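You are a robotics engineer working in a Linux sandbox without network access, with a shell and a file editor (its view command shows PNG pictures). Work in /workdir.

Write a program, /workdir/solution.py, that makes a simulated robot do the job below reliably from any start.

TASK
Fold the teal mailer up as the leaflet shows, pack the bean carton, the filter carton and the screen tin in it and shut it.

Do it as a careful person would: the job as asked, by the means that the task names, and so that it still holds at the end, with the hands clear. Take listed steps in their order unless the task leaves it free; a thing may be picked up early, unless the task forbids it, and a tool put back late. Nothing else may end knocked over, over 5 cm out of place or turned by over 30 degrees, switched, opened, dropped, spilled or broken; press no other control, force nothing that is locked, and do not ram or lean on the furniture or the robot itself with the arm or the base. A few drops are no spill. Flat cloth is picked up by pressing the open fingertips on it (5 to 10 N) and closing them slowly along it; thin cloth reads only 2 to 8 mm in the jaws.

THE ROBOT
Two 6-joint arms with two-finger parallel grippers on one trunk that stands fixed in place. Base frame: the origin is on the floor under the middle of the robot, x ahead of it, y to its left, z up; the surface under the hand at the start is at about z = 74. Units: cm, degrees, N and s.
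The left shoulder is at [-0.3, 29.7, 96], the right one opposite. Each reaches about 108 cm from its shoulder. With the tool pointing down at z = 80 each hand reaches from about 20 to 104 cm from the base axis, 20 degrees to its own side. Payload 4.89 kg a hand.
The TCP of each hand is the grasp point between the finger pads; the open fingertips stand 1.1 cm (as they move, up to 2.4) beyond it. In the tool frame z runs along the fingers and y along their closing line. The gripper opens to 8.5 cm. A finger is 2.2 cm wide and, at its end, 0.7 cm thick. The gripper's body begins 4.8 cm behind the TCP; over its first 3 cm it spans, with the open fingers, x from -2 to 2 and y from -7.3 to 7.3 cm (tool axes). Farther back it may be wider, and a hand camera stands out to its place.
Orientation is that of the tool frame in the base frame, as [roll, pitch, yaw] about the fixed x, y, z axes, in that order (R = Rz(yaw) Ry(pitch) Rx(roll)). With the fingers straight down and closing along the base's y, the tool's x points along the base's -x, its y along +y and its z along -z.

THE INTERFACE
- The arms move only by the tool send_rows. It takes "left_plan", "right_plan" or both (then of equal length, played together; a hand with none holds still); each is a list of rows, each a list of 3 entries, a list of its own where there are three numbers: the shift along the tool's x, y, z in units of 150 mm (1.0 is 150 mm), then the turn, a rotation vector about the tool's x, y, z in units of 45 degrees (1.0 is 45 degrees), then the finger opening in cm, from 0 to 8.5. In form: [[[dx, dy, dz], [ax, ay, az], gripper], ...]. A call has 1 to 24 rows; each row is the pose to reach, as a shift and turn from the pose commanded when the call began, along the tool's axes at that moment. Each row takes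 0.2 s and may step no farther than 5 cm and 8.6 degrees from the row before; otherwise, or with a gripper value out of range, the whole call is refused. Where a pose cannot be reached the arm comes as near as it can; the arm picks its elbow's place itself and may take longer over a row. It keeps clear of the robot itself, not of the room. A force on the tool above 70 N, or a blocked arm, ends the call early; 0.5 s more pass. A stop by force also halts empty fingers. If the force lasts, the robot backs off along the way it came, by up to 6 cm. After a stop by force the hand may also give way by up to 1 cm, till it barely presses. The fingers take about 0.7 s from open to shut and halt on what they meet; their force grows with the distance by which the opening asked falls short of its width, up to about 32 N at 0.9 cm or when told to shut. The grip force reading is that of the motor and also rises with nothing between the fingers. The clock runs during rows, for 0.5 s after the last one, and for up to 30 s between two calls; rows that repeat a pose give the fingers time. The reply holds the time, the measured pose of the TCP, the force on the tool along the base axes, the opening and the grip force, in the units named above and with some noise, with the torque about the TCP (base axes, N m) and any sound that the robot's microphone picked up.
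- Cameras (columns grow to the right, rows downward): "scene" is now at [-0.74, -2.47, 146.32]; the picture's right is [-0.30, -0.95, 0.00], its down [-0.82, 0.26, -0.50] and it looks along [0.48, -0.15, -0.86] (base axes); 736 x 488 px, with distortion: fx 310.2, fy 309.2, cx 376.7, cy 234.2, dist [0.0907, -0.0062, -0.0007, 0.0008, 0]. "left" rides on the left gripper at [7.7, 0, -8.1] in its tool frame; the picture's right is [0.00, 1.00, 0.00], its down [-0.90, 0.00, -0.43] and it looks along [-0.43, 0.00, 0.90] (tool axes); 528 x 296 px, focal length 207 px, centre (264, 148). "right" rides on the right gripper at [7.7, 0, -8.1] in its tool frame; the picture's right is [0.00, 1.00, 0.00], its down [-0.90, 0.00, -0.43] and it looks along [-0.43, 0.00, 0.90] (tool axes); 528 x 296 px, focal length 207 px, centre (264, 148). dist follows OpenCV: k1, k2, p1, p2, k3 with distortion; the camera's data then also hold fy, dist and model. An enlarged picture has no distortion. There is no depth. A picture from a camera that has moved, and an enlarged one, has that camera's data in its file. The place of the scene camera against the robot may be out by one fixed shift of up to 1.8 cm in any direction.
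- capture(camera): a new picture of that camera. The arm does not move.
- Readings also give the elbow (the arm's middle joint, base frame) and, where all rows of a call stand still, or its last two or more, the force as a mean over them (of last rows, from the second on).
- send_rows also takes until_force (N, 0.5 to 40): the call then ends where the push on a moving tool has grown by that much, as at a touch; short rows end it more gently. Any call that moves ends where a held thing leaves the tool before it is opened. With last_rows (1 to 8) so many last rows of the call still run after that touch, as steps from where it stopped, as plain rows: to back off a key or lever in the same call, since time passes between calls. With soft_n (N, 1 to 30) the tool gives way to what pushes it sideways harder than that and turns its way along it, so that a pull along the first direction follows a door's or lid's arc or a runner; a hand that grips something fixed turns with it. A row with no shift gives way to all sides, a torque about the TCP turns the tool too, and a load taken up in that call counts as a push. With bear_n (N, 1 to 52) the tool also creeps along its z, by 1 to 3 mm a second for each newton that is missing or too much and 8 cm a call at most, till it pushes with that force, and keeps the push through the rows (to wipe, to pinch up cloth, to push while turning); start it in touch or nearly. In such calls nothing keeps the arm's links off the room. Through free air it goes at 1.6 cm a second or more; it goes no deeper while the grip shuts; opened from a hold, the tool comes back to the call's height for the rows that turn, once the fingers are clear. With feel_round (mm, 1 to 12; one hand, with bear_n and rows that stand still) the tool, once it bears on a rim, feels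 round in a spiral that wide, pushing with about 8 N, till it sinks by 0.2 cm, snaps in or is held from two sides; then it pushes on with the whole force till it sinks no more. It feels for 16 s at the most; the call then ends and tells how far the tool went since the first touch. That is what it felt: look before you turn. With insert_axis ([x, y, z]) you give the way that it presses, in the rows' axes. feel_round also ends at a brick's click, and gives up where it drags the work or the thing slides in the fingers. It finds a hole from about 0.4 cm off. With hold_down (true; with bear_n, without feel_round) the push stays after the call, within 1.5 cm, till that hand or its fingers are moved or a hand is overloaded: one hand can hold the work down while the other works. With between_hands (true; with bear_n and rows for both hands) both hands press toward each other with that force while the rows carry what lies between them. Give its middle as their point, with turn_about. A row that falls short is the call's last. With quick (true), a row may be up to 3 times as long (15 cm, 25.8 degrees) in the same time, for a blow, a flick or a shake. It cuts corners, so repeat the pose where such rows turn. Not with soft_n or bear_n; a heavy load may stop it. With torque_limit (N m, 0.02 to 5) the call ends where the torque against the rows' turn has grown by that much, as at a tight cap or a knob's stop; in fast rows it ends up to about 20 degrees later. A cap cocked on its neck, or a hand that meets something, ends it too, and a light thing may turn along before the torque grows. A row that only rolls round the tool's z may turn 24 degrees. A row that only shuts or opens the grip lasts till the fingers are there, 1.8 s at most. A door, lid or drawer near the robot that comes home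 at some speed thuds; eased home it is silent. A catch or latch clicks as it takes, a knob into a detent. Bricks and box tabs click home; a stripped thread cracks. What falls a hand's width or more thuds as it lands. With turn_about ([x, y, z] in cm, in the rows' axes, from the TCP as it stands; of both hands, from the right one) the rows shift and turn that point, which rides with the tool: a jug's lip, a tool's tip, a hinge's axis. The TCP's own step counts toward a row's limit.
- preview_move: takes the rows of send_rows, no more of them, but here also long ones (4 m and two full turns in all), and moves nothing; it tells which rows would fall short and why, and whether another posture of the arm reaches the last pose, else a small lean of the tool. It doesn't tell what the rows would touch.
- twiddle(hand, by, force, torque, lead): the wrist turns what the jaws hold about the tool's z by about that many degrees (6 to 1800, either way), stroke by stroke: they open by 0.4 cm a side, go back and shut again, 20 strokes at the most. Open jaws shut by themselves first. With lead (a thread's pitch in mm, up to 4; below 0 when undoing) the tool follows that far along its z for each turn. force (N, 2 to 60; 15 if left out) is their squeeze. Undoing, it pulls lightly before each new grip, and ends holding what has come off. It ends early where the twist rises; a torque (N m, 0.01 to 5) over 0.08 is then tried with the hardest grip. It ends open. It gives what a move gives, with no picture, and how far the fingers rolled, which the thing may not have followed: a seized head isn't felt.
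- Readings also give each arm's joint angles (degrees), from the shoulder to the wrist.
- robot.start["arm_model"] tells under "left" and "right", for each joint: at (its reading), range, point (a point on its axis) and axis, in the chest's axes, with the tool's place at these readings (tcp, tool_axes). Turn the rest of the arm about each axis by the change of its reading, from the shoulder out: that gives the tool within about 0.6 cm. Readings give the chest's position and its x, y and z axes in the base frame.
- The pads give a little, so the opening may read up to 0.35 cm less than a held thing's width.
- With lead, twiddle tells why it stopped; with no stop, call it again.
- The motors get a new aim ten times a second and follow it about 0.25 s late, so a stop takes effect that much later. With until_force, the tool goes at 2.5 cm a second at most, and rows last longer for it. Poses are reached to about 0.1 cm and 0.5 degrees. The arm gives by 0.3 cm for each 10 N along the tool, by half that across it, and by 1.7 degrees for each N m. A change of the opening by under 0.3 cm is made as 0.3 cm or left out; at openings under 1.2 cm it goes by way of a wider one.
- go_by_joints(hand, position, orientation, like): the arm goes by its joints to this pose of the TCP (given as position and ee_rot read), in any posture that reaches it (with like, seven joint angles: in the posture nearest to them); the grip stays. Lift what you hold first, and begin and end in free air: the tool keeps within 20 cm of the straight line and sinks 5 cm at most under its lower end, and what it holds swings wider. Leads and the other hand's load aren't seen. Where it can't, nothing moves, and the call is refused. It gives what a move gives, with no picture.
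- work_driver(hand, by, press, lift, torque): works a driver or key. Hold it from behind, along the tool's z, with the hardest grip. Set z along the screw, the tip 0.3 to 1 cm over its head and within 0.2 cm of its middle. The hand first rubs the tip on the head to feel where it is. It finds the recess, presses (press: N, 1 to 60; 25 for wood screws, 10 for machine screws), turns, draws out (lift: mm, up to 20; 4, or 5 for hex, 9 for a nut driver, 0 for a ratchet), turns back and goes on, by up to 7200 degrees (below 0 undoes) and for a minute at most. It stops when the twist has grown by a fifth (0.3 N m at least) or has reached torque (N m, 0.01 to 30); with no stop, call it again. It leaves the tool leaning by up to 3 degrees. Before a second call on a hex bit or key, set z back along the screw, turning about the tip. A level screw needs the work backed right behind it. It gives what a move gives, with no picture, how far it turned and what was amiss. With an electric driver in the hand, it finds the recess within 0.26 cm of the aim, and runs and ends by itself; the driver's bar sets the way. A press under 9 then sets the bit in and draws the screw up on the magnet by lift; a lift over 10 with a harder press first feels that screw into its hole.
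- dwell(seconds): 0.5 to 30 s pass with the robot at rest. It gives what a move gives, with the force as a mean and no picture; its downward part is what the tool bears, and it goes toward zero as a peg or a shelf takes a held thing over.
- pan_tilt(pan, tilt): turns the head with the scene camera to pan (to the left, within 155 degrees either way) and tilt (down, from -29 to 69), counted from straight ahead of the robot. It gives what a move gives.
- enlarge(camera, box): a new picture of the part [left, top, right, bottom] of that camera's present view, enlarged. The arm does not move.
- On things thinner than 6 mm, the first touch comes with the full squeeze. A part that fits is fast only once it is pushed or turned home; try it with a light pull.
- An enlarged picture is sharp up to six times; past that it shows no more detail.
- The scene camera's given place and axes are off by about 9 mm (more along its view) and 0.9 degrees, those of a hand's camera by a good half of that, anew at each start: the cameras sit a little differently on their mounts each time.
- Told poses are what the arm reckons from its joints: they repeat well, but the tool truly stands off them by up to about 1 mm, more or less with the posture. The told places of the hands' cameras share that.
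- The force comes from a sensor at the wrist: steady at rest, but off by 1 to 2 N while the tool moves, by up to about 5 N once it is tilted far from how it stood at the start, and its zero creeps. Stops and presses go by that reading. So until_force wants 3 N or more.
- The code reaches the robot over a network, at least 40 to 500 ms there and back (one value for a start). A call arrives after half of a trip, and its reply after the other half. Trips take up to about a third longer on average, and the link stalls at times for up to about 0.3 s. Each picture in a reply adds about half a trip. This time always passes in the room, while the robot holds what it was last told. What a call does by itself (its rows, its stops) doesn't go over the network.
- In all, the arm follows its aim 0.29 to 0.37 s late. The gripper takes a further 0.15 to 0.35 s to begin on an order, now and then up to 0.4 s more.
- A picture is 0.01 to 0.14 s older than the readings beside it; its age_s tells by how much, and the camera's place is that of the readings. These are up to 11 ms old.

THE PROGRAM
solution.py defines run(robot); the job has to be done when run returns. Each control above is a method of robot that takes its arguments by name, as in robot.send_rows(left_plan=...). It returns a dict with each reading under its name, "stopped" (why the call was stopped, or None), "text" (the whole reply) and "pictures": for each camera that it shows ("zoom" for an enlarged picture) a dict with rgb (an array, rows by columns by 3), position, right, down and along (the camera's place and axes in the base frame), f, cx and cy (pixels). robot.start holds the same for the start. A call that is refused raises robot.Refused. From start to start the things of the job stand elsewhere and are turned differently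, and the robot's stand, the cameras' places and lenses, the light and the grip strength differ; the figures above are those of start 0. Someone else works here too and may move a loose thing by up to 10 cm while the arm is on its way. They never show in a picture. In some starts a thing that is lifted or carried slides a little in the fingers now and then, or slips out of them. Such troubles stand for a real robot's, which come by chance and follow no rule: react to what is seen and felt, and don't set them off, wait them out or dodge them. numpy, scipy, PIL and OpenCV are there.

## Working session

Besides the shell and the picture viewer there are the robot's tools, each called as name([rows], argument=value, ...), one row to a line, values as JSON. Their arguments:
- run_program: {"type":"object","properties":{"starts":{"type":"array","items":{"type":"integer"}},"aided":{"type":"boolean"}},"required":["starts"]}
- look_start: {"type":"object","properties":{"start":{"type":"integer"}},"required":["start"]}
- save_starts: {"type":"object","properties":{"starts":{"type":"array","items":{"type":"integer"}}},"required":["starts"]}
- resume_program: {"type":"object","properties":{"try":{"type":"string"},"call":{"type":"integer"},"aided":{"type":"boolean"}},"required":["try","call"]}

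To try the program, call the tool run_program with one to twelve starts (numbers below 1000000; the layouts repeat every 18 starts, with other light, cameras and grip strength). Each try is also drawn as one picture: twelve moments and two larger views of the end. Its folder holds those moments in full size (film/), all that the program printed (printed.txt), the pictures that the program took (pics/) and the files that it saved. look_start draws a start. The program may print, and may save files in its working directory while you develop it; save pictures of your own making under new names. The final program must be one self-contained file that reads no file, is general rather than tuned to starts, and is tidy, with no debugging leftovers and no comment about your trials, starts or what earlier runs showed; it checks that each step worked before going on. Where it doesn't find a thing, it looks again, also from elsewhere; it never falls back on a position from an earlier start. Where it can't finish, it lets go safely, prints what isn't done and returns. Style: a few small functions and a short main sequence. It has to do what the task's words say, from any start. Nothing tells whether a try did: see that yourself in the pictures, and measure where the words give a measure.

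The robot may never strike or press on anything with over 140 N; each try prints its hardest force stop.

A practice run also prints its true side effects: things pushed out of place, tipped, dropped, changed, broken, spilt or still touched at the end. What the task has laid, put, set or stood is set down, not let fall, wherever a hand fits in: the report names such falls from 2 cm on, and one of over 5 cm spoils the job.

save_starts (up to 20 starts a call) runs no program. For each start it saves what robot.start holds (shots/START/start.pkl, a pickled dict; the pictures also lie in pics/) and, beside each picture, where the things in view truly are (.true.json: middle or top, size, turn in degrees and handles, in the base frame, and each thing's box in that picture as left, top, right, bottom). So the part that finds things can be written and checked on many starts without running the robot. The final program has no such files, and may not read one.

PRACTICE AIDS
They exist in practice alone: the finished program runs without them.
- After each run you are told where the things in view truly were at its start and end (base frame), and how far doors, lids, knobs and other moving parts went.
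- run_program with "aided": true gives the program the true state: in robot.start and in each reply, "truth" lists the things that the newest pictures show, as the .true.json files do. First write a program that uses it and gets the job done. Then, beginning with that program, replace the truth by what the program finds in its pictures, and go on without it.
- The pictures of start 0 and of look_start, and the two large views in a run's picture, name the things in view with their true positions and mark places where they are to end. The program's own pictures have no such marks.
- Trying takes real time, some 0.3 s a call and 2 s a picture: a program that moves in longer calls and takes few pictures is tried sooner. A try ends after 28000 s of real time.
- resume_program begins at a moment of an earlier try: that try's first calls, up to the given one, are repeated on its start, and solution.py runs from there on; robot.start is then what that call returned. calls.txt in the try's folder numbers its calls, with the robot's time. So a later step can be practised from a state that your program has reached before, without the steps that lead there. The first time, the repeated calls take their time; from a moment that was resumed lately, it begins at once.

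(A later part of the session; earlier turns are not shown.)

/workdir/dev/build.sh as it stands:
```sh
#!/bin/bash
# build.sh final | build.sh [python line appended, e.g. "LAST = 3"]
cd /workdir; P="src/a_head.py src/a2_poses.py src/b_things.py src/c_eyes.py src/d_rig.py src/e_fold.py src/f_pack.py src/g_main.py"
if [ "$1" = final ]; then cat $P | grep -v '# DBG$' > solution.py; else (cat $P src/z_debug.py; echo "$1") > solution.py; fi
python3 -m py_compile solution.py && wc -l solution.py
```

```bash
cd /workdir; ls runs | tail -8; grep STATE runs/041_start9/log.txt | tail -4; cat dev/lg.sh; tail -30 runs/041_start9/log.txt | cut -c1-220; cat dev/mock.py | head -120
```

```text
040_start14
040_start3
040_start4
040_start9
041_start0
041_start14
041_start3
041_start9
STATE {"call": 280, "place": [45.663432915302145, 16.746326205521576, 73.72311689792407, 11.380925788960036], "gaps": {"left": 6.0, "right": 8.5}, "mounts": {"scene": [1.227, 0.046, 0.484, -0.2, 0.002, -0.417], "left": [0.45, -0.673, -0.721, 0.222, -0.207, -0.118], "right": [0.113, -0.757, 0.461, 0.502, 0.066, -0.48]}, "gains": {"scene": [1.091, 1.032, 0.897], "left": [1.2, 1.15, 1.04], "right": [1.333, 1.34, 1.3]}, "shape": "BOX"}
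STATE {"call": 305, "place": [45.68310792977116, 16.790196377346117, 73.72290199596092, 11.398785083288928], "gaps": {"left": 6.0, "right": 8.5}, "mounts": {"scene": [1.227, 0.046, 0.484, -0.2, 0.002, -0.417], "left": [0.45, -0.673, -0.721, 0.222, -0.207, -0.118], "right": [0.113, -0.757, 0.461, 0.502, 0.066, -0.48]}, "gains": {"scene": [1.091, 1.032, 0.897], "left": [1.2, 1.15, 1.04], "right": [1.333, 1.34, 1.3]}, "shape": "BOX"}
STATE {"call": 333, "place": [45.66883704684671, 16.82439481560454, 73.72143469575478, 11.531182239623353], "gaps": {"left": 6.0, "right": 6.0}, "mounts": {"scene": [1.227, 0.046, 0.484, -0.2, 0.002, -0.417], "left": [0.45, -0.673, -0.721, 0.222, -0.207, -0.118], "right": [0.113, -0.757, 0.461, 0.502, 0.066, -0.48]}, "gains": {"scene": [1.091, 1.032, 0.897], "left": [1.2, 1.15, 1.04], "right": [1.333, 1.34, 1.3]}, "shape": "BOX"}
STATE {"call": 349, "place": [45.677964954537835, 16.78595937878154, 73.71219326620874, 11.508061593620507], "gaps": {"left": 6.0, "right": 6.0}, "mounts": {"scene": [1.227, 0.046, 0.484, -0.2, 0.002, -0.417], "left": [0.45, -0.673, -0.721, 0.222, -0.207, -0.118], "right": [0.113, -0.757, 0.461, 0.502, 0.066, -0.48]}, "gains": {"scene": [1.091, 1.032, 0.897], "left": [1.2, 1.15, 1.04], "right": [1.333, 1.34, 1.3]}, "shape": "BOX"}
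#!/bin/bash
# lg.sh run from to [width]
grep -v -E '^STATE|capture|enlarge' /workdir/runs/$1*/log.txt | awk -v a=$2 -v b=$3 '{n=($1=="#")?$2:$1} n>=a&&n<=b' | sed -E 's/ +/ /g; s/\[ /[/g; s/ \]/]/g; s/, 74\.[0-9]\]/]/; s/ t0$//; s/array//g' | cut -c1-${4:-230}
343 t717 find_item:788 capture right  | bw=90 fw=90 lbe=90 lfe=90 liw=98 llw=97 low=90 lwt=82 l=-31 rlw=95 tf=70 @[45.4, 16.6, 74.1] 11 t0
# 343 screen tin [48.2  17.89 73.71  9.52] seen 16 true [45.4, 16.8, 78.7] -154.0 t0 | bw=90 fw=90 lbe=90 lfe=90 liw=98 llw=97 low=90 lwt=82 l=-31 rlw=95 tf=70 @[45.4, 16.6, 74.1] 11 t0
344 t719 pick_up:814 r [2.72 0.48 9.69] F[-1.6 -0.2 -1.2] g6.99  | bw=90 fw=90 lbe=90 liw=98 llw=98 low=90 lwt=82 l=-32 rlw=95 rwt=81 tf=70 @[45.8, 16.8, 74.1] 9 t0
345 t719 find_item:788 enlarge scene  | bw=90 fw=90 lbe=90 liw=98 llw=97 low=90 lwt=82 l=-32 rlw=95 rwt=81 tf=70 @[45.8, 16.8, 74.1] 9 t0
346 t719 find_item:788 capture right  | bw=90 fw=90 lbe=90 liw=98 llw=97 low=90 lwt=82 l=-32 rlw=95 rwt=81 tf=70 @[45.8, 16.8, 74.1] 9 t0
# 346 screen tin [47.25 16.62 73.71 10.44] seen 13 true [45.7, 16.9, 78.7] -156.0 t0 | bw=90 fw=90 lbe=90 liw=98 llw=97 low=90 lwt=82 l=-32 rlw=95 rwt=81 tf=70 @[45.8, 16.8, 74.1] 9 t0
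# 346 MISSED the screen tin is out of sight | bw=90 fw=90 lbe=90 liw=98 llw=97 low=90 lwt=82 l=-32 rlw=95 rwt=81 tf=70 @[45.8, 16.8, 74.1] 9 t0
347 t722 let_go:405 r [ 2.71  0.49 10.21] F[-1.6  0.  -1. ] g8.52  | bw=90 fw=90 lbe=90 liw=98 llw=94 low=90 lwt=82 l=-32 rlw=95 rwt=81 tf=70 @[45.8, 16.8, 74.1] 9 t0
348 t724 let_go:406 r [ 2.74  0.5  19.19] F[-1.5 -0.1 -1. ] g8.52  | bw=90 fw=90 lbe=90 liw=98 llw=94 low=90 lwt=82 l=-32 rlw=95 rwt=81 tf=70 @[45.8, 16.8, 74.1] 9 t0
349 t728 stand_clear:401 l [ 1.94 18.96 28.02] F[ 0.2  0.6 -0.2] g6.04 r [  1.99 -19.01  28.04] F[-1.3 -0.  -0.7] g6.01  | liw=98 llw=94 low=90 lwt=82 l=-32 rbe=90 riw=98 rlw=95 row=90 rwt=81 tf=70 @[45.8, 16.8, 74.1] 9 
# 349 == pack screen tin | liw=98 llw=94 low=90 lwt=82 l=-32 rbe=90 riw=98 rlw=95 row=90 rwt=81 tf=70 @[45.8, 16.8, 74.1] 9 t0
STATE {"call": 349, "place": [45.677964954537835, 16.78595937878154, 73.71219326620874, 11.508061593620507], "gaps": {"left": 6.0, "right": 6.0}, "mounts": {"scene": [1.227, 0.046, 0.484, -0.2, 0.002, -0.417], "left": [0
350 t729 pack:842 l [ 1.95 18.97 28.02] F[ 0.   0.6 -0.1] g6.04 r [  1.98 -19.    28.03] F[-1.2  0.  -0.5] g6.01  | liw=98 llw=94 low=90 lwt=82 l=-32 rbe=90 riw=98 rlw=95 row=90 rwt=81 tf=70 @[45.8, 16.8, 74.1] 9 t0
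351 t729 find_mailer:435 enlarge scene  | liw=98 llw=94 low=90 lwt=82 l=-32 rbe=90 riw=98 rlw=95 row=90 rwt=81 tf=70 @[45.8, 16.8, 74.1] 9 t0
352 t729 find_mailer:435 capture left  | liw=98 llw=94 low=90 lwt=82 l=-32 rbe=90 riw=98 rlw=95 row=90 rwt=81 tf=70 @[45.8, 16.8, 74.1] 9 t0
353 t729 find_mailer:435 capture right  | liw=98 llw=94 low=90 lwt=82 l=-32 rbe=90 riw=98 rlw=95 row=90 rwt=81 tf=70 @[45.8, 16.8, 74.1] 9 t0
# 353 mailer [46.04 16.91 73.71  9.58] seen 122 each [(array([-0.01, -0.02, -0.24]), 46), (array([ 0.13, -0.26,  1.78]), 46), (array([-0.12,  0.1 , -1.65]), 47)] | liw=98 llw=94 low=90 lwt=82 l=-32 rbe=90 riw=98 rlw=95 r
354 t735 look_for:797 r [  0.03 -26.07  26.01] F[-1.3 -0.4 -0.6] g8.52  | lbe=90 lfe=90 liw=98 llw=94 low=90 lwt=82 l=-32 rlw=95 row=90 rwt=81 tf=70 @[45.8, 16.8, 74.1] 9 t0
355 t735 find_item:788 enlarge scene  | lbe=90 lfe=90 liw=98 llw=94 low=90 lwt=82 l=-32 rlw=95 row=90 rwt=81 tf=70 @[45.8, 16.8, 74.1] 9 t0
356 t735 find_item:788 capture right  | lbe=90 lfe=90 liw=98 llw=94 low=90 lwt=82 l=-32 rlw=95 row=90 rwt=81 tf=70 @[45.8, 16.8, 74.1] 9 t0
# 356 screen tin [48.6  18.14 73.71 -1.6 ] seen 22 true [45.7, 16.9, 78.7] -156.0 t0 | lbe=90 lfe=90 liw=98 llw=94 low=90 lwt=82 l=-32 rlw=95 row=90 rwt=81 tf=70 @[45.8, 16.8, 74.1] 9 t0
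357 t739 pick_up:814 r [2.7  0.68 9.64] F[-2.   0.2  0. ] g6.99  | bw=90 fw=90 lbe=90 liw=98 llw=94 low=90 lwt=82 l=-33 rlw=123 rwt=81 tf=69 @[45.8, 16.8, 74.1] 10 t0
358 t739 find_item:788 enlarge scene  | bw=90 fw=90 lbe=90 liw=98 llw=94 low=90 lwt=82 l=-33 rlw=122 rwt=81 tf=69 @[45.8, 16.8, 74.1] 10 t0
359 t739 find_item:788 capture right  | bw=90 fw=90 lbe=90 liw=98 llw=94 low=90 lwt=82 l=-33 rlw=122 rwt=81 tf=69 @[45.9, 16.8, 74.2] 10 t0
# 359 screen tin [47.3  16.44 73.71 -4.78] seen 12 true [45.8, 16.9, 78.7] -156.0 t0 | bw=90 fw=90 lbe=90 liw=98 llw=94 low=90 lwt=82 l=-33 rlw=122 rwt=81 tf=69 @[45.9, 16.8, 74.2] 10 t0
# 359 MISSED the screen tin is out of sight | bw=90 fw=90 lbe=90 liw=98 llw=94 low=90 lwt=82 l=-33 rlw=122 rwt=81 tf=69 @[45.9, 16.8, 74.2] 10 t0
360 t742 let_go:405 r [ 2.71  0.76 10.21] F[-1.4 -0.4 -0.6] g8.52  | bw=90 fw=90 lbe=90 liw=98 llw=93 low=90 lwt=82 l=-32 rlw=95 rwt=81 tf=69 @[46.0, 16.8, 74.1] 10 t0
361 t744 let_go:406 r [ 2.71  0.76 19.12] F[-1.4 -0.4 -1.2] g8.52  | bw=90 fw=90 lbe=90 liw=98 llw=93 low=90 lwt=82 l=-32 rlw=95 rwt=81 tf=69 @[46.0, 16.8, 74.1] 10 t0
362 t747 stand_clear:401 l [ 2.09 18.92 28.02] F[-0.3  0.8 -0.4] g6.04 r [  2.05 -19.01  27.97] F[-1.   0.4 -1.2] g6.01  | liw=98 llw=93 low=90 lwt=82 l=-32 rbe=90 riw=98 rlw=95 row=90 rwt=81 tf=69 @[46.0, 16.8, 74.1] 10
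# 362 END | liw=98 llw=93 low=90 lwt=82 l=-32 rbe=90 riw=98 rlw=95 row=90 rwt=81 tf=69 @[46.0, 16.8, 74.1] 10 t0
import sys,pickle,json,numpy as np,importlib.util
sys.path.insert(0,'/workdir/dev')
import geo
from scipy.spatial.transform import Rotation as Rot
np.set_printoptions(precision=1,suppress=True,linewidth=220)
IDX=geo.IDX; AM=geo.AM
def rod(ax,a):
    K=np.array([[0,-ax[2],ax[1]],[ax[2],0,-ax[0]],[-ax[1],ax[0],0]]); return np.eye(3)+np.sin(a)*K+(1-np.cos(a))*K@K
PRE={h:[(np.array(AM[h]['point'][j]),geo.unit(AM[h]['axis'][j]),AM[h]['at'][j]) for j in IDX] for h in AM}
def fk(h,q):
    R=np.eye(3); t=np.array([0,0,96.]); pts=[]; axs=[]
    for (p,ax,at),a in zip(PRE[h],q):
        pts.append(R@p+t); axs.append(R@ax); Q=rod(ax,np.radians(a-at)); t=R@(p-Q@p)+t; R=R@Q
    return R@AM[h]['tcp']+t,R@np.array(AM[h]['tool_axes']).T,np.array(pts),np.array(axs)
def ik(h,p,R,q):
    q=q.copy()
    for _ in range(25):
        c,C,pts,axs=fk(h,q); M=R@C.T; e=np.r_[(p-c)/30,np.array([M[2,1]-M[1,2],M[0,2]-M[2,0],M[1,0]-M[0,1]])/2]; n=np.linalg.norm(e)
        if n<2e-3: break
        J=np.vstack([np.cross(axs,c-pts).T/30,axs.T]); q+=np.degrees(np.linalg.solve(J.T@J+1e-4*np.eye(6),J.T@e*min(1,.2/n)))
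    return q,n<1e-2,pts,axs
def seg(a,b,r): n=int(np.linalg.norm(b-a)/2)+2; return np.c_[np.linspace(a,b,n),np.full(n,r)]
NAME={6.5:"shoulder",5.0:"upper",6.6:"elbow",3.8:'fore',4.0:'w1',4.01:'w2',4.02:'w3',3.7:'hand',2.5:'cam',2.2:'link'}
def arm(h,p,R,pts,axs,gap=8.5):
    z=R[:,2]; S,E,W1,W2=pts[1:5]; a=geo.unit(S-pts[0]); u=geo.unit(E+13.1*a-S); f=geo.unit(W1-E); W3=p-24.2*z; n=geo.unit(W3-W2)
    return np.vstack([seg(S-10*a,S+4.5*a,6.5),seg(S,S+40*u,5.0),seg(E+2*a,E+17.5*a,6.6),seg(E+f,E+39*f,3.8),seg(W1-2*a,W1+12*a,4.0),seg(W2-n,W2+11*n,4.01),seg(W3-2*z,W3+8*z,4.02),
        seg(p-14*z,p-10*z,3.7),seg(p-9.2*z+4*R[:,0],p-9.2*z+7*R[:,0],2.5),seg(p-5.5*z-R[:,1]*(1.5+gap*.42),p-5.5*z+R[:,1]*(1.5+gap*.42),2.2)])
def gcloud(p,R,gap):
    g=round(gap*2)/2
    if g not in _g: _g[g]=np.vstack([geo.fill(c,1.2) for n,c in geo.gripper(g).items() if n!='base'])
    return _g[g]@R.T+p
_g={}
def truth(n):
    seen={}
    for m in (n,n+18):
        for c in ('scene','left','right'):
            for th in json.load(open(f'/workdir/shots/{m}/pics/000_{c}.true.json'))['things']: seen[th['name']]=th
    return seen
LEAF={1:81,3:87.5,5:91,6:77.5,8:83,9:81,10:84,11:91,12:82.5,14:83.5}
class Mock:
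    class Refused(Exception): pass
    def __init__(s,n,place=None):
        st=pickle.load(open(f'/workdir/shots/{n}/start.pkl','rb')); s.t=truth(n); s.n=n
        m=s.t['teal mailer']; s.place=np.array([*m['centre'][:2],74,m['yaw']+90.]) if place is None else place
        l=s.t.get('mailer leaflet'); s.leaf=l['centre'][0]-9.65 if l else LEAF[n]; s.leafy=l['centre'][1] if l else s.place[1]+3
        s.q={h:np.array(st[h+'_joint angles'])[IDX] for h in AM}; s.pose={h:fk(h,s.q[h])[:2] for h in AM}; s.gap={h:8.5 for h in AM}
        s.time=0; s.f={h:np.zeros(3) for h in AM}; s.bad={}; s.body={}; s.trail=[]; s.calls=0; s.gone=set()
        g=s.t['brew glass']['centre']; s.obst=[(g[0],g[1],2.6,83.2),(g[0],g[1]-9.2,2.9,84.4),(g[0]-10,g[1],2.9,81.8),(g[0]-20,g[1],3.0,76.5),(g[0]-10,g[1]-9.6,2.8,76),(g[0]-20,g[1]-9.6,2.8,76),(g[0],g[1]+1,3.6,77.4)]
        for h in AM: s.body[h]=arm(h,*fk(h,s.q[h]))
        s.start=s.reply()
    def reply(s,stopped=None):
        r=dict(stopped=stopped,text='heard: click, click' if s.where()[0]=='lock_strip' and s.where()[2]=='c' else '',time=s.time)
        for h in AM: r.update({h+'_position':s.pose[h][0],h+'_ee_rot':Rot.from_matrix(s.pose[h][1]).as_euler('xyz',degrees=True),h+'_finger_gap':s.gap[h],h+'_wrist_force':s.f[h]})
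        return r
    def where(s):
        f=sys._getframe(1); names=[]
        while f:
            if f.f_code.co_filename.endswith('solution.py') and f.f_code.co_name not in('call','play','go','shift','grip','wait','run','attempt','<listcomp>'): names.append((f.f_code.co_name,f.f_lineno))
            f=f.f_back
        if not names: return ('','','')
        return names[0][0],'>'.join(f'{a}:{b}' for a,b in names[::-1][:1]+names[:1][:len(names)>1]),'c' if '0.22' in SRC[names[0][1]-1] else ''
    def flag(s,what,v,w):
        k=(w,what); s.bad[k]=min(s.bad.get(k,99),v)
    def dwell(s,seconds): s.time+=seconds; return s.reply()
    def send_rows(s,left_plan=None,right_plan=None,**o):
        plans={h:p for h,p in (('left',left_plan),('right',right_plan)) if p}; base=dict(s.pose); w=s.where()[1]; s.calls+=1
        n=len(next(iter(plans.values()))); stop=None; name=s.where()[0]
        touch='until_force' in o and name in('pin_floor','down_to_table','lean_on','bear_down','lock_strip')
        for i in range(n):
            for h,pl in plans.items():
                d,a,g=pl[i]; p,R=base[h]; d=np.array(d)*15*(0.45 if touch else 1); pp,RR=s.pose[h]
                s.pose[h]=(p+R@d,R@Rot.from_rotvec(np.array(a)*45,degrees=True).as_matrix()); s.gap[h]=g; p,R=s.pose[h]
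                assert np.linalg.norm(p-pp)<5 and np.degrees(Rot.from_matrix(RR.T@R).magnitude())<8.6 and 0<=g<=8.5,(w,g)
                s.q[h],ok,pts,axs=ik(h,p,R,s.q[h]); rg=np.array([AM[h]['range'][j] for j in IDX]); rg[2,1]=159; mar=np.minimum(s.q[h]-rg[:,0],rg[:,1]-s.q[h])
                if not ok: s.flag(h[0]+' IK',0,w)
                elif mar.min()<3: s.flag(f'{h[0]} j{mar.argmin()}',mar.min(),w)
                rad=np.linalg.norm(pts[4][:2]-pts[0][:2]) ; wr=np.linalg.norm((p-24.2*R[:,2])[:2]-pts[0][:2])
                if abs(np.sin(np.radians(s.q[h][4])))<0.2: s.flag(h[0]+' wrist-sing',0,w)
                A=s.body[h]=arm(h,p,R,pts,axs,g); far=(A[:,3]<3.75); own=np.isin(A[:,3],(6.5,5.0,3.8)); B=A[~np.isin(A[:,3],(6.5,5.0))]
                d=(np.linalg.norm(A[far][:,None,:3]-A[own][None,:,:3],axis=-1)-A[far][:,None,3]-A[own][None,:,3]).min()
                if d<5: s.flag(h[0]+' own',d,w)
                d=(np.hypot(B[:,0]+5,B[:,1])-B[:,3]).min()
                if d<4: s.flag(h[0]+' mast',d,w)
                d=(np.hypot(np.maximum(B[:,0]-9,0),np.maximum(B[:,2]-90,0))-B[:,3]).min()
                if d<2: s.flag(h[0]+' chest',d,w)
                A=A[A[:,3]>3.75]; G=gcloud(p,R,g); C=np.vstack([A,np.c_[G,0*G[:,0]]])
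                u=np.clip(((C[:,0]-s.leaf)*.485+(C[:,2]-74)*.875),0,30.3); dl=np.sqrt((C[:,0]-s.leaf-.485*u)**2+(C[:,2]-74-.875*u)**2+np.maximum(np.abs(C[:,1]-s.leafy)-21,0)**2)-C[:,3]
                if dl.min()<2: s.flag(h[0]+' leaflet',dl.min(),w)
                if (A[:,2]-A[:,3]).min()<77: s.flag(h[0]+' table',(A[:,2]-A[:,3]).min()-74,w)
                ob=s.obst+([] if 'pack' in w or 'shut' in w else [(*s.t[k]['centre'][:2],3.3,75.9) for k in('bean carton','filter carton','screen tin')])
                for j,(x,y,r,top) in enumerate(ob):
                    dd=(np.hypot(np.maximum(np.hypot(C[:,0]-x,C[:,1]-y)-r,0),np.maximum(C[:,2]-top,0))-C[:,3]).min()
                    if dd<(2.5 if j<7 else 0.3): s.flag(f'{h[0]} {"glass" if j<7 else "item"}{j}',dd,w)
                s.trail.append((w,h,p.copy(),R.copy(),g,s.rig.place.copy()))
            a,b=s.body['left'],s.body['right']; dd=(np.linalg.norm(a[:,None,:3]-b[None,:,:3],axis=-1)-a[:,None,3]-b[None,:,3]); ia,ib=np.unravel_index(dd.argmin(),dd.shape)
            if dd.min()<2.5: s.flag(f'arms {NAME[a[ia,3]]}-{NAME[b[ib,3]]}',dd.min(),w)
            s.time+=0.2
        s.time+=0.8
        for h,pl in plans.items():
            if touch: stop=f'stopped in row {n}: as much as was asked'; s.f[h]=-geo.unit(s.pose[h][0]-base[h][0])*(8 if name=='lean_on' else 20 if name=='bear_down' else 0)
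            elif name not in('lean_on','bear_down'): s.f[h]=np.zeros(3)
        return s.reply(stop)
SRC=open('/workdir/solution.py').read().split('\n')
def play(n,place=None):
    spec=importlib.util.spec_from_file_location('sol','/workdir/solution.py'); S=importlib.util.module_from_spec(spec); spec.loader.exec_module(S)
    m=Mock(n,place); S.need=lambda *a:None
    class V:
        def project(s,p): return p,p
        def shows(s,c,p): return np.zeros(len(p))
    init=S.Rig.__init__
    def ini(r,robot): init(r,robot); m.rig=r
    S.Rig.__init__=ini; S.Rig.look=lambda r,c:V(); S.Rig.zoom=lambda r,*a:V()
    def refine(views,shape,place,**k):
        for it in S.ITEMS:
            if shape is it.shape and place[2]<74.1: return np.array([*m.t[it.name]['centre'][:2],74,m.t[it.name]['yaw']]),99
        return (m.place if shape is S.BLANK and m.calls<3 else place).copy(),999
    S.refine=refine; S.search=lambda v,sh,g,*a:g; V.axes=np.eye(3)
    S.run(m); return m
if __name__=='__main__':
    from multiprocessing import Pool
```

```bash
cd /workdir; ST=$(grep 'STATE {"call": 333' runs/041_start9/log.txt | sed 's/^STATE //'); dev/build.sh "FIRST=13; STATE=$ST"; tail -1 solution.py | cut -c1-100
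```

```text
1005 solution.py
FIRST=13; STATE={"call": 333, "place": [45.66883704684671, 16.82439481560454, 73.72143469575478, 11.
```

resume_program(try="041_start9", call=333, aided=true)

```text
start 9: the program ran to its end; ended at 761 s after 31 calls; force stops 0; side effects: none; picture: runs/042_start9/film.png
truly, at the start (base frame, cm): teal mailer middle [37.0, 11.6, 74.1], turned -82.0 degrees; bean carton middle [50.0, -21.1, 74.9], turned 169.0 degrees; teal mailer inside top [37.4, 11.7, 74.3], turned -82.0 degrees; filter carton middle [47.6, -30.1, 74.8], turned 164.0 degrees; screen tin middle [34.4, -24.4, 74.8], turned -154.0 degrees; brew glass middle [60.1, -38.5, 79.0], turned -90.0 degrees; water tank middle [60.1, -47.7, 79.6], turned -90.0 degrees; glass rack middle [60.1, -43.1, 75.7], turned -90.0 degrees; coffee flask middle [50.1, -38.6, 77.9], turned -90.0 degrees; teal mailer lid middle [55.7, 14.4, 74.1], turned to -0.0 degrees (shut 90.0, open 0.0); teal mailer back wall middle [46.4, 13.0, 74.1], turned to -0.0 degrees (shut 90.0, open 0.0); teal mailer left lid wing middle [54.0, 25.7, 74.1], turned to 0.0 degrees (shut 90.0, open 0.0); teal mailer tuck flap middle [64.6, 15.7, 74.1], turned to -0.0 degrees (shut 90.0, open 0.0); drip sieve middle [50.1, -48.1, 74.7], turned -90.0 degrees; teal mailer left back ear middle [44.5, 25.0, 74.1], turned to 0.0 degrees (shut 90.0, open 0.0); teal mailer right lid wing middle [57.4, 3.1, 74.1], turned to 0.0 degrees (shut 90.0, open 0.0)
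truly, at the end (base frame, cm): teal mailer middle [45.4, 16.7, 74.1], turned -79.0 degrees; teal mailer left wall top middle [43.5, 26.0, 81.5], turned to 81.9 degrees (shut 90.0, open 0.0); teal mailer right wall top middle [47.3, 7.4, 81.5], turned to 81.1 degrees (shut 90.0, open 0.0); teal mailer left outer wall middle [43.4, 26.3, 77.8], turned to 89.7 degrees (shut 90.0, open 0.0); teal mailer right outer wall middle [47.3, 7.0, 77.8], turned to 89.7 degrees (shut 90.0, open 0.0); teal mailer left inner wall middle [43.6, 25.6, 78.0], turned to 97.5 degrees (shut 90.0, open 0.0); teal mailer right inner wall middle [47.2, 7.7, 78.0], turned to 98.2 degrees (shut 90.0, open 0.0); teal mailer left lid wing middle [43.9, 24.9, 78.5], turned to 96.6 degrees (shut 90.0, open 0.0); teal mailer right lid wing middle [47.2, 8.4, 78.5], turned to 95.2 degrees (shut 90.0, open 0.0); teal mailer right front ear middle [44.0, 6.7, 77.7], turned to 89.5 degrees (shut 90.0, open 0.0); teal mailer lid middle [45.4, 16.7, 81.2], turned to 91.3 degrees (shut 90.0, open 0.0); teal mailer back wall middle [51.1, 17.8, 77.8], turned to 91.0 degrees (shut 90.0, open 0.0); teal mailer tuck flap middle [39.8, 15.6, 77.7], turned to 88.4 degrees (shut 90.0, open 0.0); teal mailer front wall middle [39.6, 15.5, 77.8], turned to 89.3 degrees (shut 90.0, open 0.0); coffee flask middle [50.1, -38.6, 77.9], turned -90.0 degrees; brew glass middle [60.1, -38.5, 79.0], turned -90.0 degrees
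truly, parts that move: teal mailer lid turns from 90 (shut) to 0 (open) degrees: -0 at the start, -56.7 to 91.3 on the way, 91.3 at the end; teal mailer back wall turns from 90 (shut) to 0 (open) degrees: -0 at the start, -0 to 142.5 on the way, 91 at the end; teal mailer left lid wing turns from 90 (shut) to 0 (open) degrees: 0 at the start, -0.6 to 162.7 on the way, 96.6 at the end; teal mailer tuck flap turns from 90 (shut) to 0 (open) degrees: -0 at the start, -1 to 121 on the way, 88.4 at the end; teal mailer left back ear turns from 90 (shut) to 0 (open) degrees: 0 at the start, -16 to 134.7 on the way, 89.5 at the end; teal mailer right lid wing turns from 90 (shut) to 0 (open) degrees: 0 at the start, -0.5 to 162.1 on the way, 95.2 at the end; teal mailer right wall top turns from 90 (shut) to 0 (open) degrees: 0 at the start, 0 to 98.4 on the way, 81.1 at the end; teal mailer left wall top turns from 90 (shut) to 0 (open) degrees: 0 at the start, 0 to 98.6 on the way, 81.9 at the end
```

```bash
cd /workdir; dev/lg.sh 042_start9 0 999 200; ls runs/042_start9 runs/042_start9/pics
```

```text
# 334 == shut_lid () | liw=98 llw=97 low=90 lwt=82 l=-31 rbe=90 riw=98 rlw=95 row=90 rwt=81 tf=70 @[45.4, 16.6] 11
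335 t708 come_over:450 l [1.99 18.92 27.99] F[0. 0.5 0.4] g6.04 r [-0.01 -17.47 19.48] F[-1.9 0.4 -0.1] g8.0 | bw=90 fw=90 llw=97 lwt=82 l=-31 rbe=90 riw=98 rlw=95 row=90 rwt=81 tf=70 @[45.4, 16.6] 11
# 338 mailer [45.44 16.63 73.72 11.46] seen 132 each [(([0.12, 0.16, -0.09]), 58), (([0.04, -0.19, 0.25]), 54), (([-0.23, 0.55, -0.06]), 36)] | bw=90 fw=90 llw=97 lwt=82 l=-31 rfe=90 riw=98 rlw=95 row
339 t712 shut_lid:922 r [0.07 -10.31 8.4] F[-1.7 0.5 0.3] g8.0 | bw=90 fw=90 llw=97 lwt=82 l=-31 rfe=90 riw=98 rlw=95 row=90 rwt=81 tf=70 @[45.4, 16.6] 11
340 t714 bear_down:488 r [0.11 -10.36 7.47] F[-1.3 -1.2 0.9] g8.03 TOUCH | bw=90 fw=90 llw=97 lwt=82 l=-31 rfe=90 riw=98 rlw=95 row=90 rwt=81 tf=70 @[45.4, 16.6] 11
341 t715 bear_down:492 r [0.04 -10.37 7.46] F[-1.5 -0.7 10.5] g8.16 | bw=90 fw=90 llw=97 lwt=82 l=-31 rfe=90 riw=98 rlw=95 row=90 rwt=81 tf=70 @[45.4, 16.6] 11
342 t717 bear_down:492 r [0.08 -10.37 7.43] F[-2.2 -0.8 17.] g8.2 | bw=90 fw=90 llw=97 lwt=82 l=-31 rfe=90 riw=98 rlw=95 row=90 rwt=81 tf=70 @[45.4, 16.6] 11
343 t720 shut_lid:925 l [7.56 2.08 17.17] F[0.1 -0.1 -1.] g8.52 | bw=90 fw=90 llw=97 lwt=82 l=-31 rfe=90 riw=98 rlw=95 row=90 rwt=81 tf=70 @[45.4, 16.6] 11
344 t723 shut_lid:926 l [-5.2 2.03 13.88] F[2.2 -0.2 1.3] g8.52 | bw=91 fw=90 llw=97 lwt=82 l=46 rfe=90 riw=98 rlw=95 row=90 rwt=81 tf=70 @[45.4, 16.7] 11
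345 t725 shut_lid:927 l [-2.69 2.03 12.74] F[-0.7 1.7 2.5] g6.08 | fw=90 liw=98 llw=97 lwt=82 l=47 rfe=90 riw=98 rlw=95 row=90 rwt=81 tf=85 @[45.4, 16.7] 11
346 t727 shut_lid:928 l [-1.62 2.01 12.69] F[-1. 1. 5.2] g4.12 | fw=90 liw=98 llw=97 lwt=82 l=46 rfe=90 riw=98 rlw=95 row=90 rwt=81 tf=114 @[45.4, 16.7] 11
347 t729 shut_lid:929 l [-1.62 2.01 12.69] F[-1.2 1.1 5.2] g4.12 | fw=90 liw=98 llw=97 lwt=82 l=46 rfe=90 riw=98 rlw=95 row=90 rwt=81 tf=114 @[45.4, 16.7] 11
348 t731 shut_lid:931 l [-2.03 1.99 12.19] F[-1.7 1.1 7.4] g4.0 | fw=90 liw=98 llw=97 lwt=82 l=51 rfe=90 riw=98 rlw=95 row=90 rwt=81 tf=114 @[45.4, 16.7] 11
349 t733 shut_lid:931 l [-2.48 2.02 11.49] F[-2.3 1.5 8.9] g3.93 | fw=90 liw=98 llw=97 lwt=82 l=58 rfe=90 riw=98 rlw=95 row=90 rwt=81 tf=114 @[45.4, 16.7] 11
350 t735 shut_lid:931 l [-2.92 1.99 10.67] F[-0.7 -1.2 4.8] g3.93 | fw=90 liw=98 llw=97 lwt=82 l=65 rfe=90 riw=98 rlw=95 row=90 rwt=81 tf=113 @[45.4, 16.7] 11
351 t736 shut_lid:932 l [-4.75 2.07 9.89] F[2.5 0.4 1.2] g7.05 | fw=90 lfe=90 llw=97 lwt=82 l=72 rfe=90 riw=98 rlw=95 row=90 rwt=81 tf=103 @[45.4, 16.7] 11
352 t738 shut_lid:933 l [-5.17 2.07 8.2] F[1.5 -0.1 2.3] g7.05 | fw=89 lfe=90 llw=97 lwt=82 l=86 rfe=90 riw=98 rlw=95 row=90 rwt=81 tf=94 @[45.4, 16.7] 11
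353 t740 bear_down:488 l [-5.17 2.08 7.51] F[0. -0.3 3.2] g6.99 TOUCH | fw=89 lfe=90 llw=97 lwt=82 l=91 rfe=90 riw=98 rlw=95 row=90 rwt=81 tf=88 @[45.4, 16.7] 11
354 t741 bear_down:492 l [-5.08 2.06 7.47] F[0.4 1.6 5.7] g7.09 | fw=89 lfe=90 llw=97 lwt=82 l=91 rfe=90 riw=98 rlw=95 row=90 rwt=81 tf=88 @[45.4, 16.7] 11
355 t742 bear_down:492 l [-5.04 2.06 7.4] F[1.6 1.5 8.6] g7.12 | fw=89 lfe=90 llw=97 lwt=82 l=91 rfe=90 riw=98 rlw=95 row=90 rwt=81 tf=88 @[45.4, 16.7] 11
356 t744 bear_down:492 l [-4.91 2.07 7.34] F[1.8 0.9 9.9] g7.2 | fw=89 lfe=90 llw=97 lwt=82 l=91 rfe=90 riw=98 rlw=95 row=90 rwt=81 tf=88 @[45.4, 16.7] 11
357 t749 shut_lid:935 dwell | fw=89 lfe=90 llw=97 lwt=82 l=91 rfe=90 riw=98 rlw=95 row=90 rwt=81 tf=88 @[45.4, 16.7] 11
358 t751 shut_lid:936 l [-5.15 2.05 15.84] F[-0.3 0.1 0.2] g6.99 | bw=91 fw=89 llw=97 lwt=82 l=91 rfe=90 riw=98 rlw=95 row=90 rwt=81 tf=88 @[45.4, 16.7] 11
359 t753 shut_lid:937 r [0.18 -14.49 15.24] F[-1.7 0.1 -0.2] g7.92 | fw=89 lfe=90 llw=97 lwt=82 l=91 rfe=90 riw=98 rlw=95 row=90 rwt=81 tf=88 @[45.4, 16.7] 11
360 t755 shut_lid:938 l [2. 22.96 15.88] F[-0.3 0.2 -0.3] g6.01 r [1.97 -22.96 16.] F[-1.3 -0. -0.9] g6.04 | lbe=90 lfe=90 liw=98 llw=97 low=90 lwt=82 rfe=90 riw=98 rlw=95 row=90 rwt=81 @[45.4, 16.7] 
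361 t759 shut_lid:939 dwell | lbe=90 lfe=90 liw=98 llw=97 low=90 lwt=82 rfe=90 riw=98 rlw=95 row=90 rwt=81 @[45.4, 16.7] 11
# 364 mailer [45.35 16.78 73.72 11.27] seen 151 each [(([0.11, 0.02, 0.11]), 74), (([0.05, -0.32, 0.02]), 49), (([-0.24, 0.12, 1.22]), 41)] | bw=91 liw=98 llw=97 low=90 lwt=82 l=91 rfe=90 riw=98 rlw=9
# 364 END | bw=91 liw=98 llw=97 low=90 lwt=82 l=91 rfe=90 riw=98 rlw=95 row=90 rwt=81 tf=88 @[45.4, 16.7] 11
runs/042_start9:
calls.txt
film
film.png
log.txt
pics
printed.txt
solution.py

runs/042_start9/pics:
382_scene.json
382_scene.png
384_zoom.json
384_zoom.png
385_left.json
385_left.png
386_right.json
386_right.png
411_zoom.json
411_zoom.png
412_left.json
412_left.png
413_right.json
413_right.png
```

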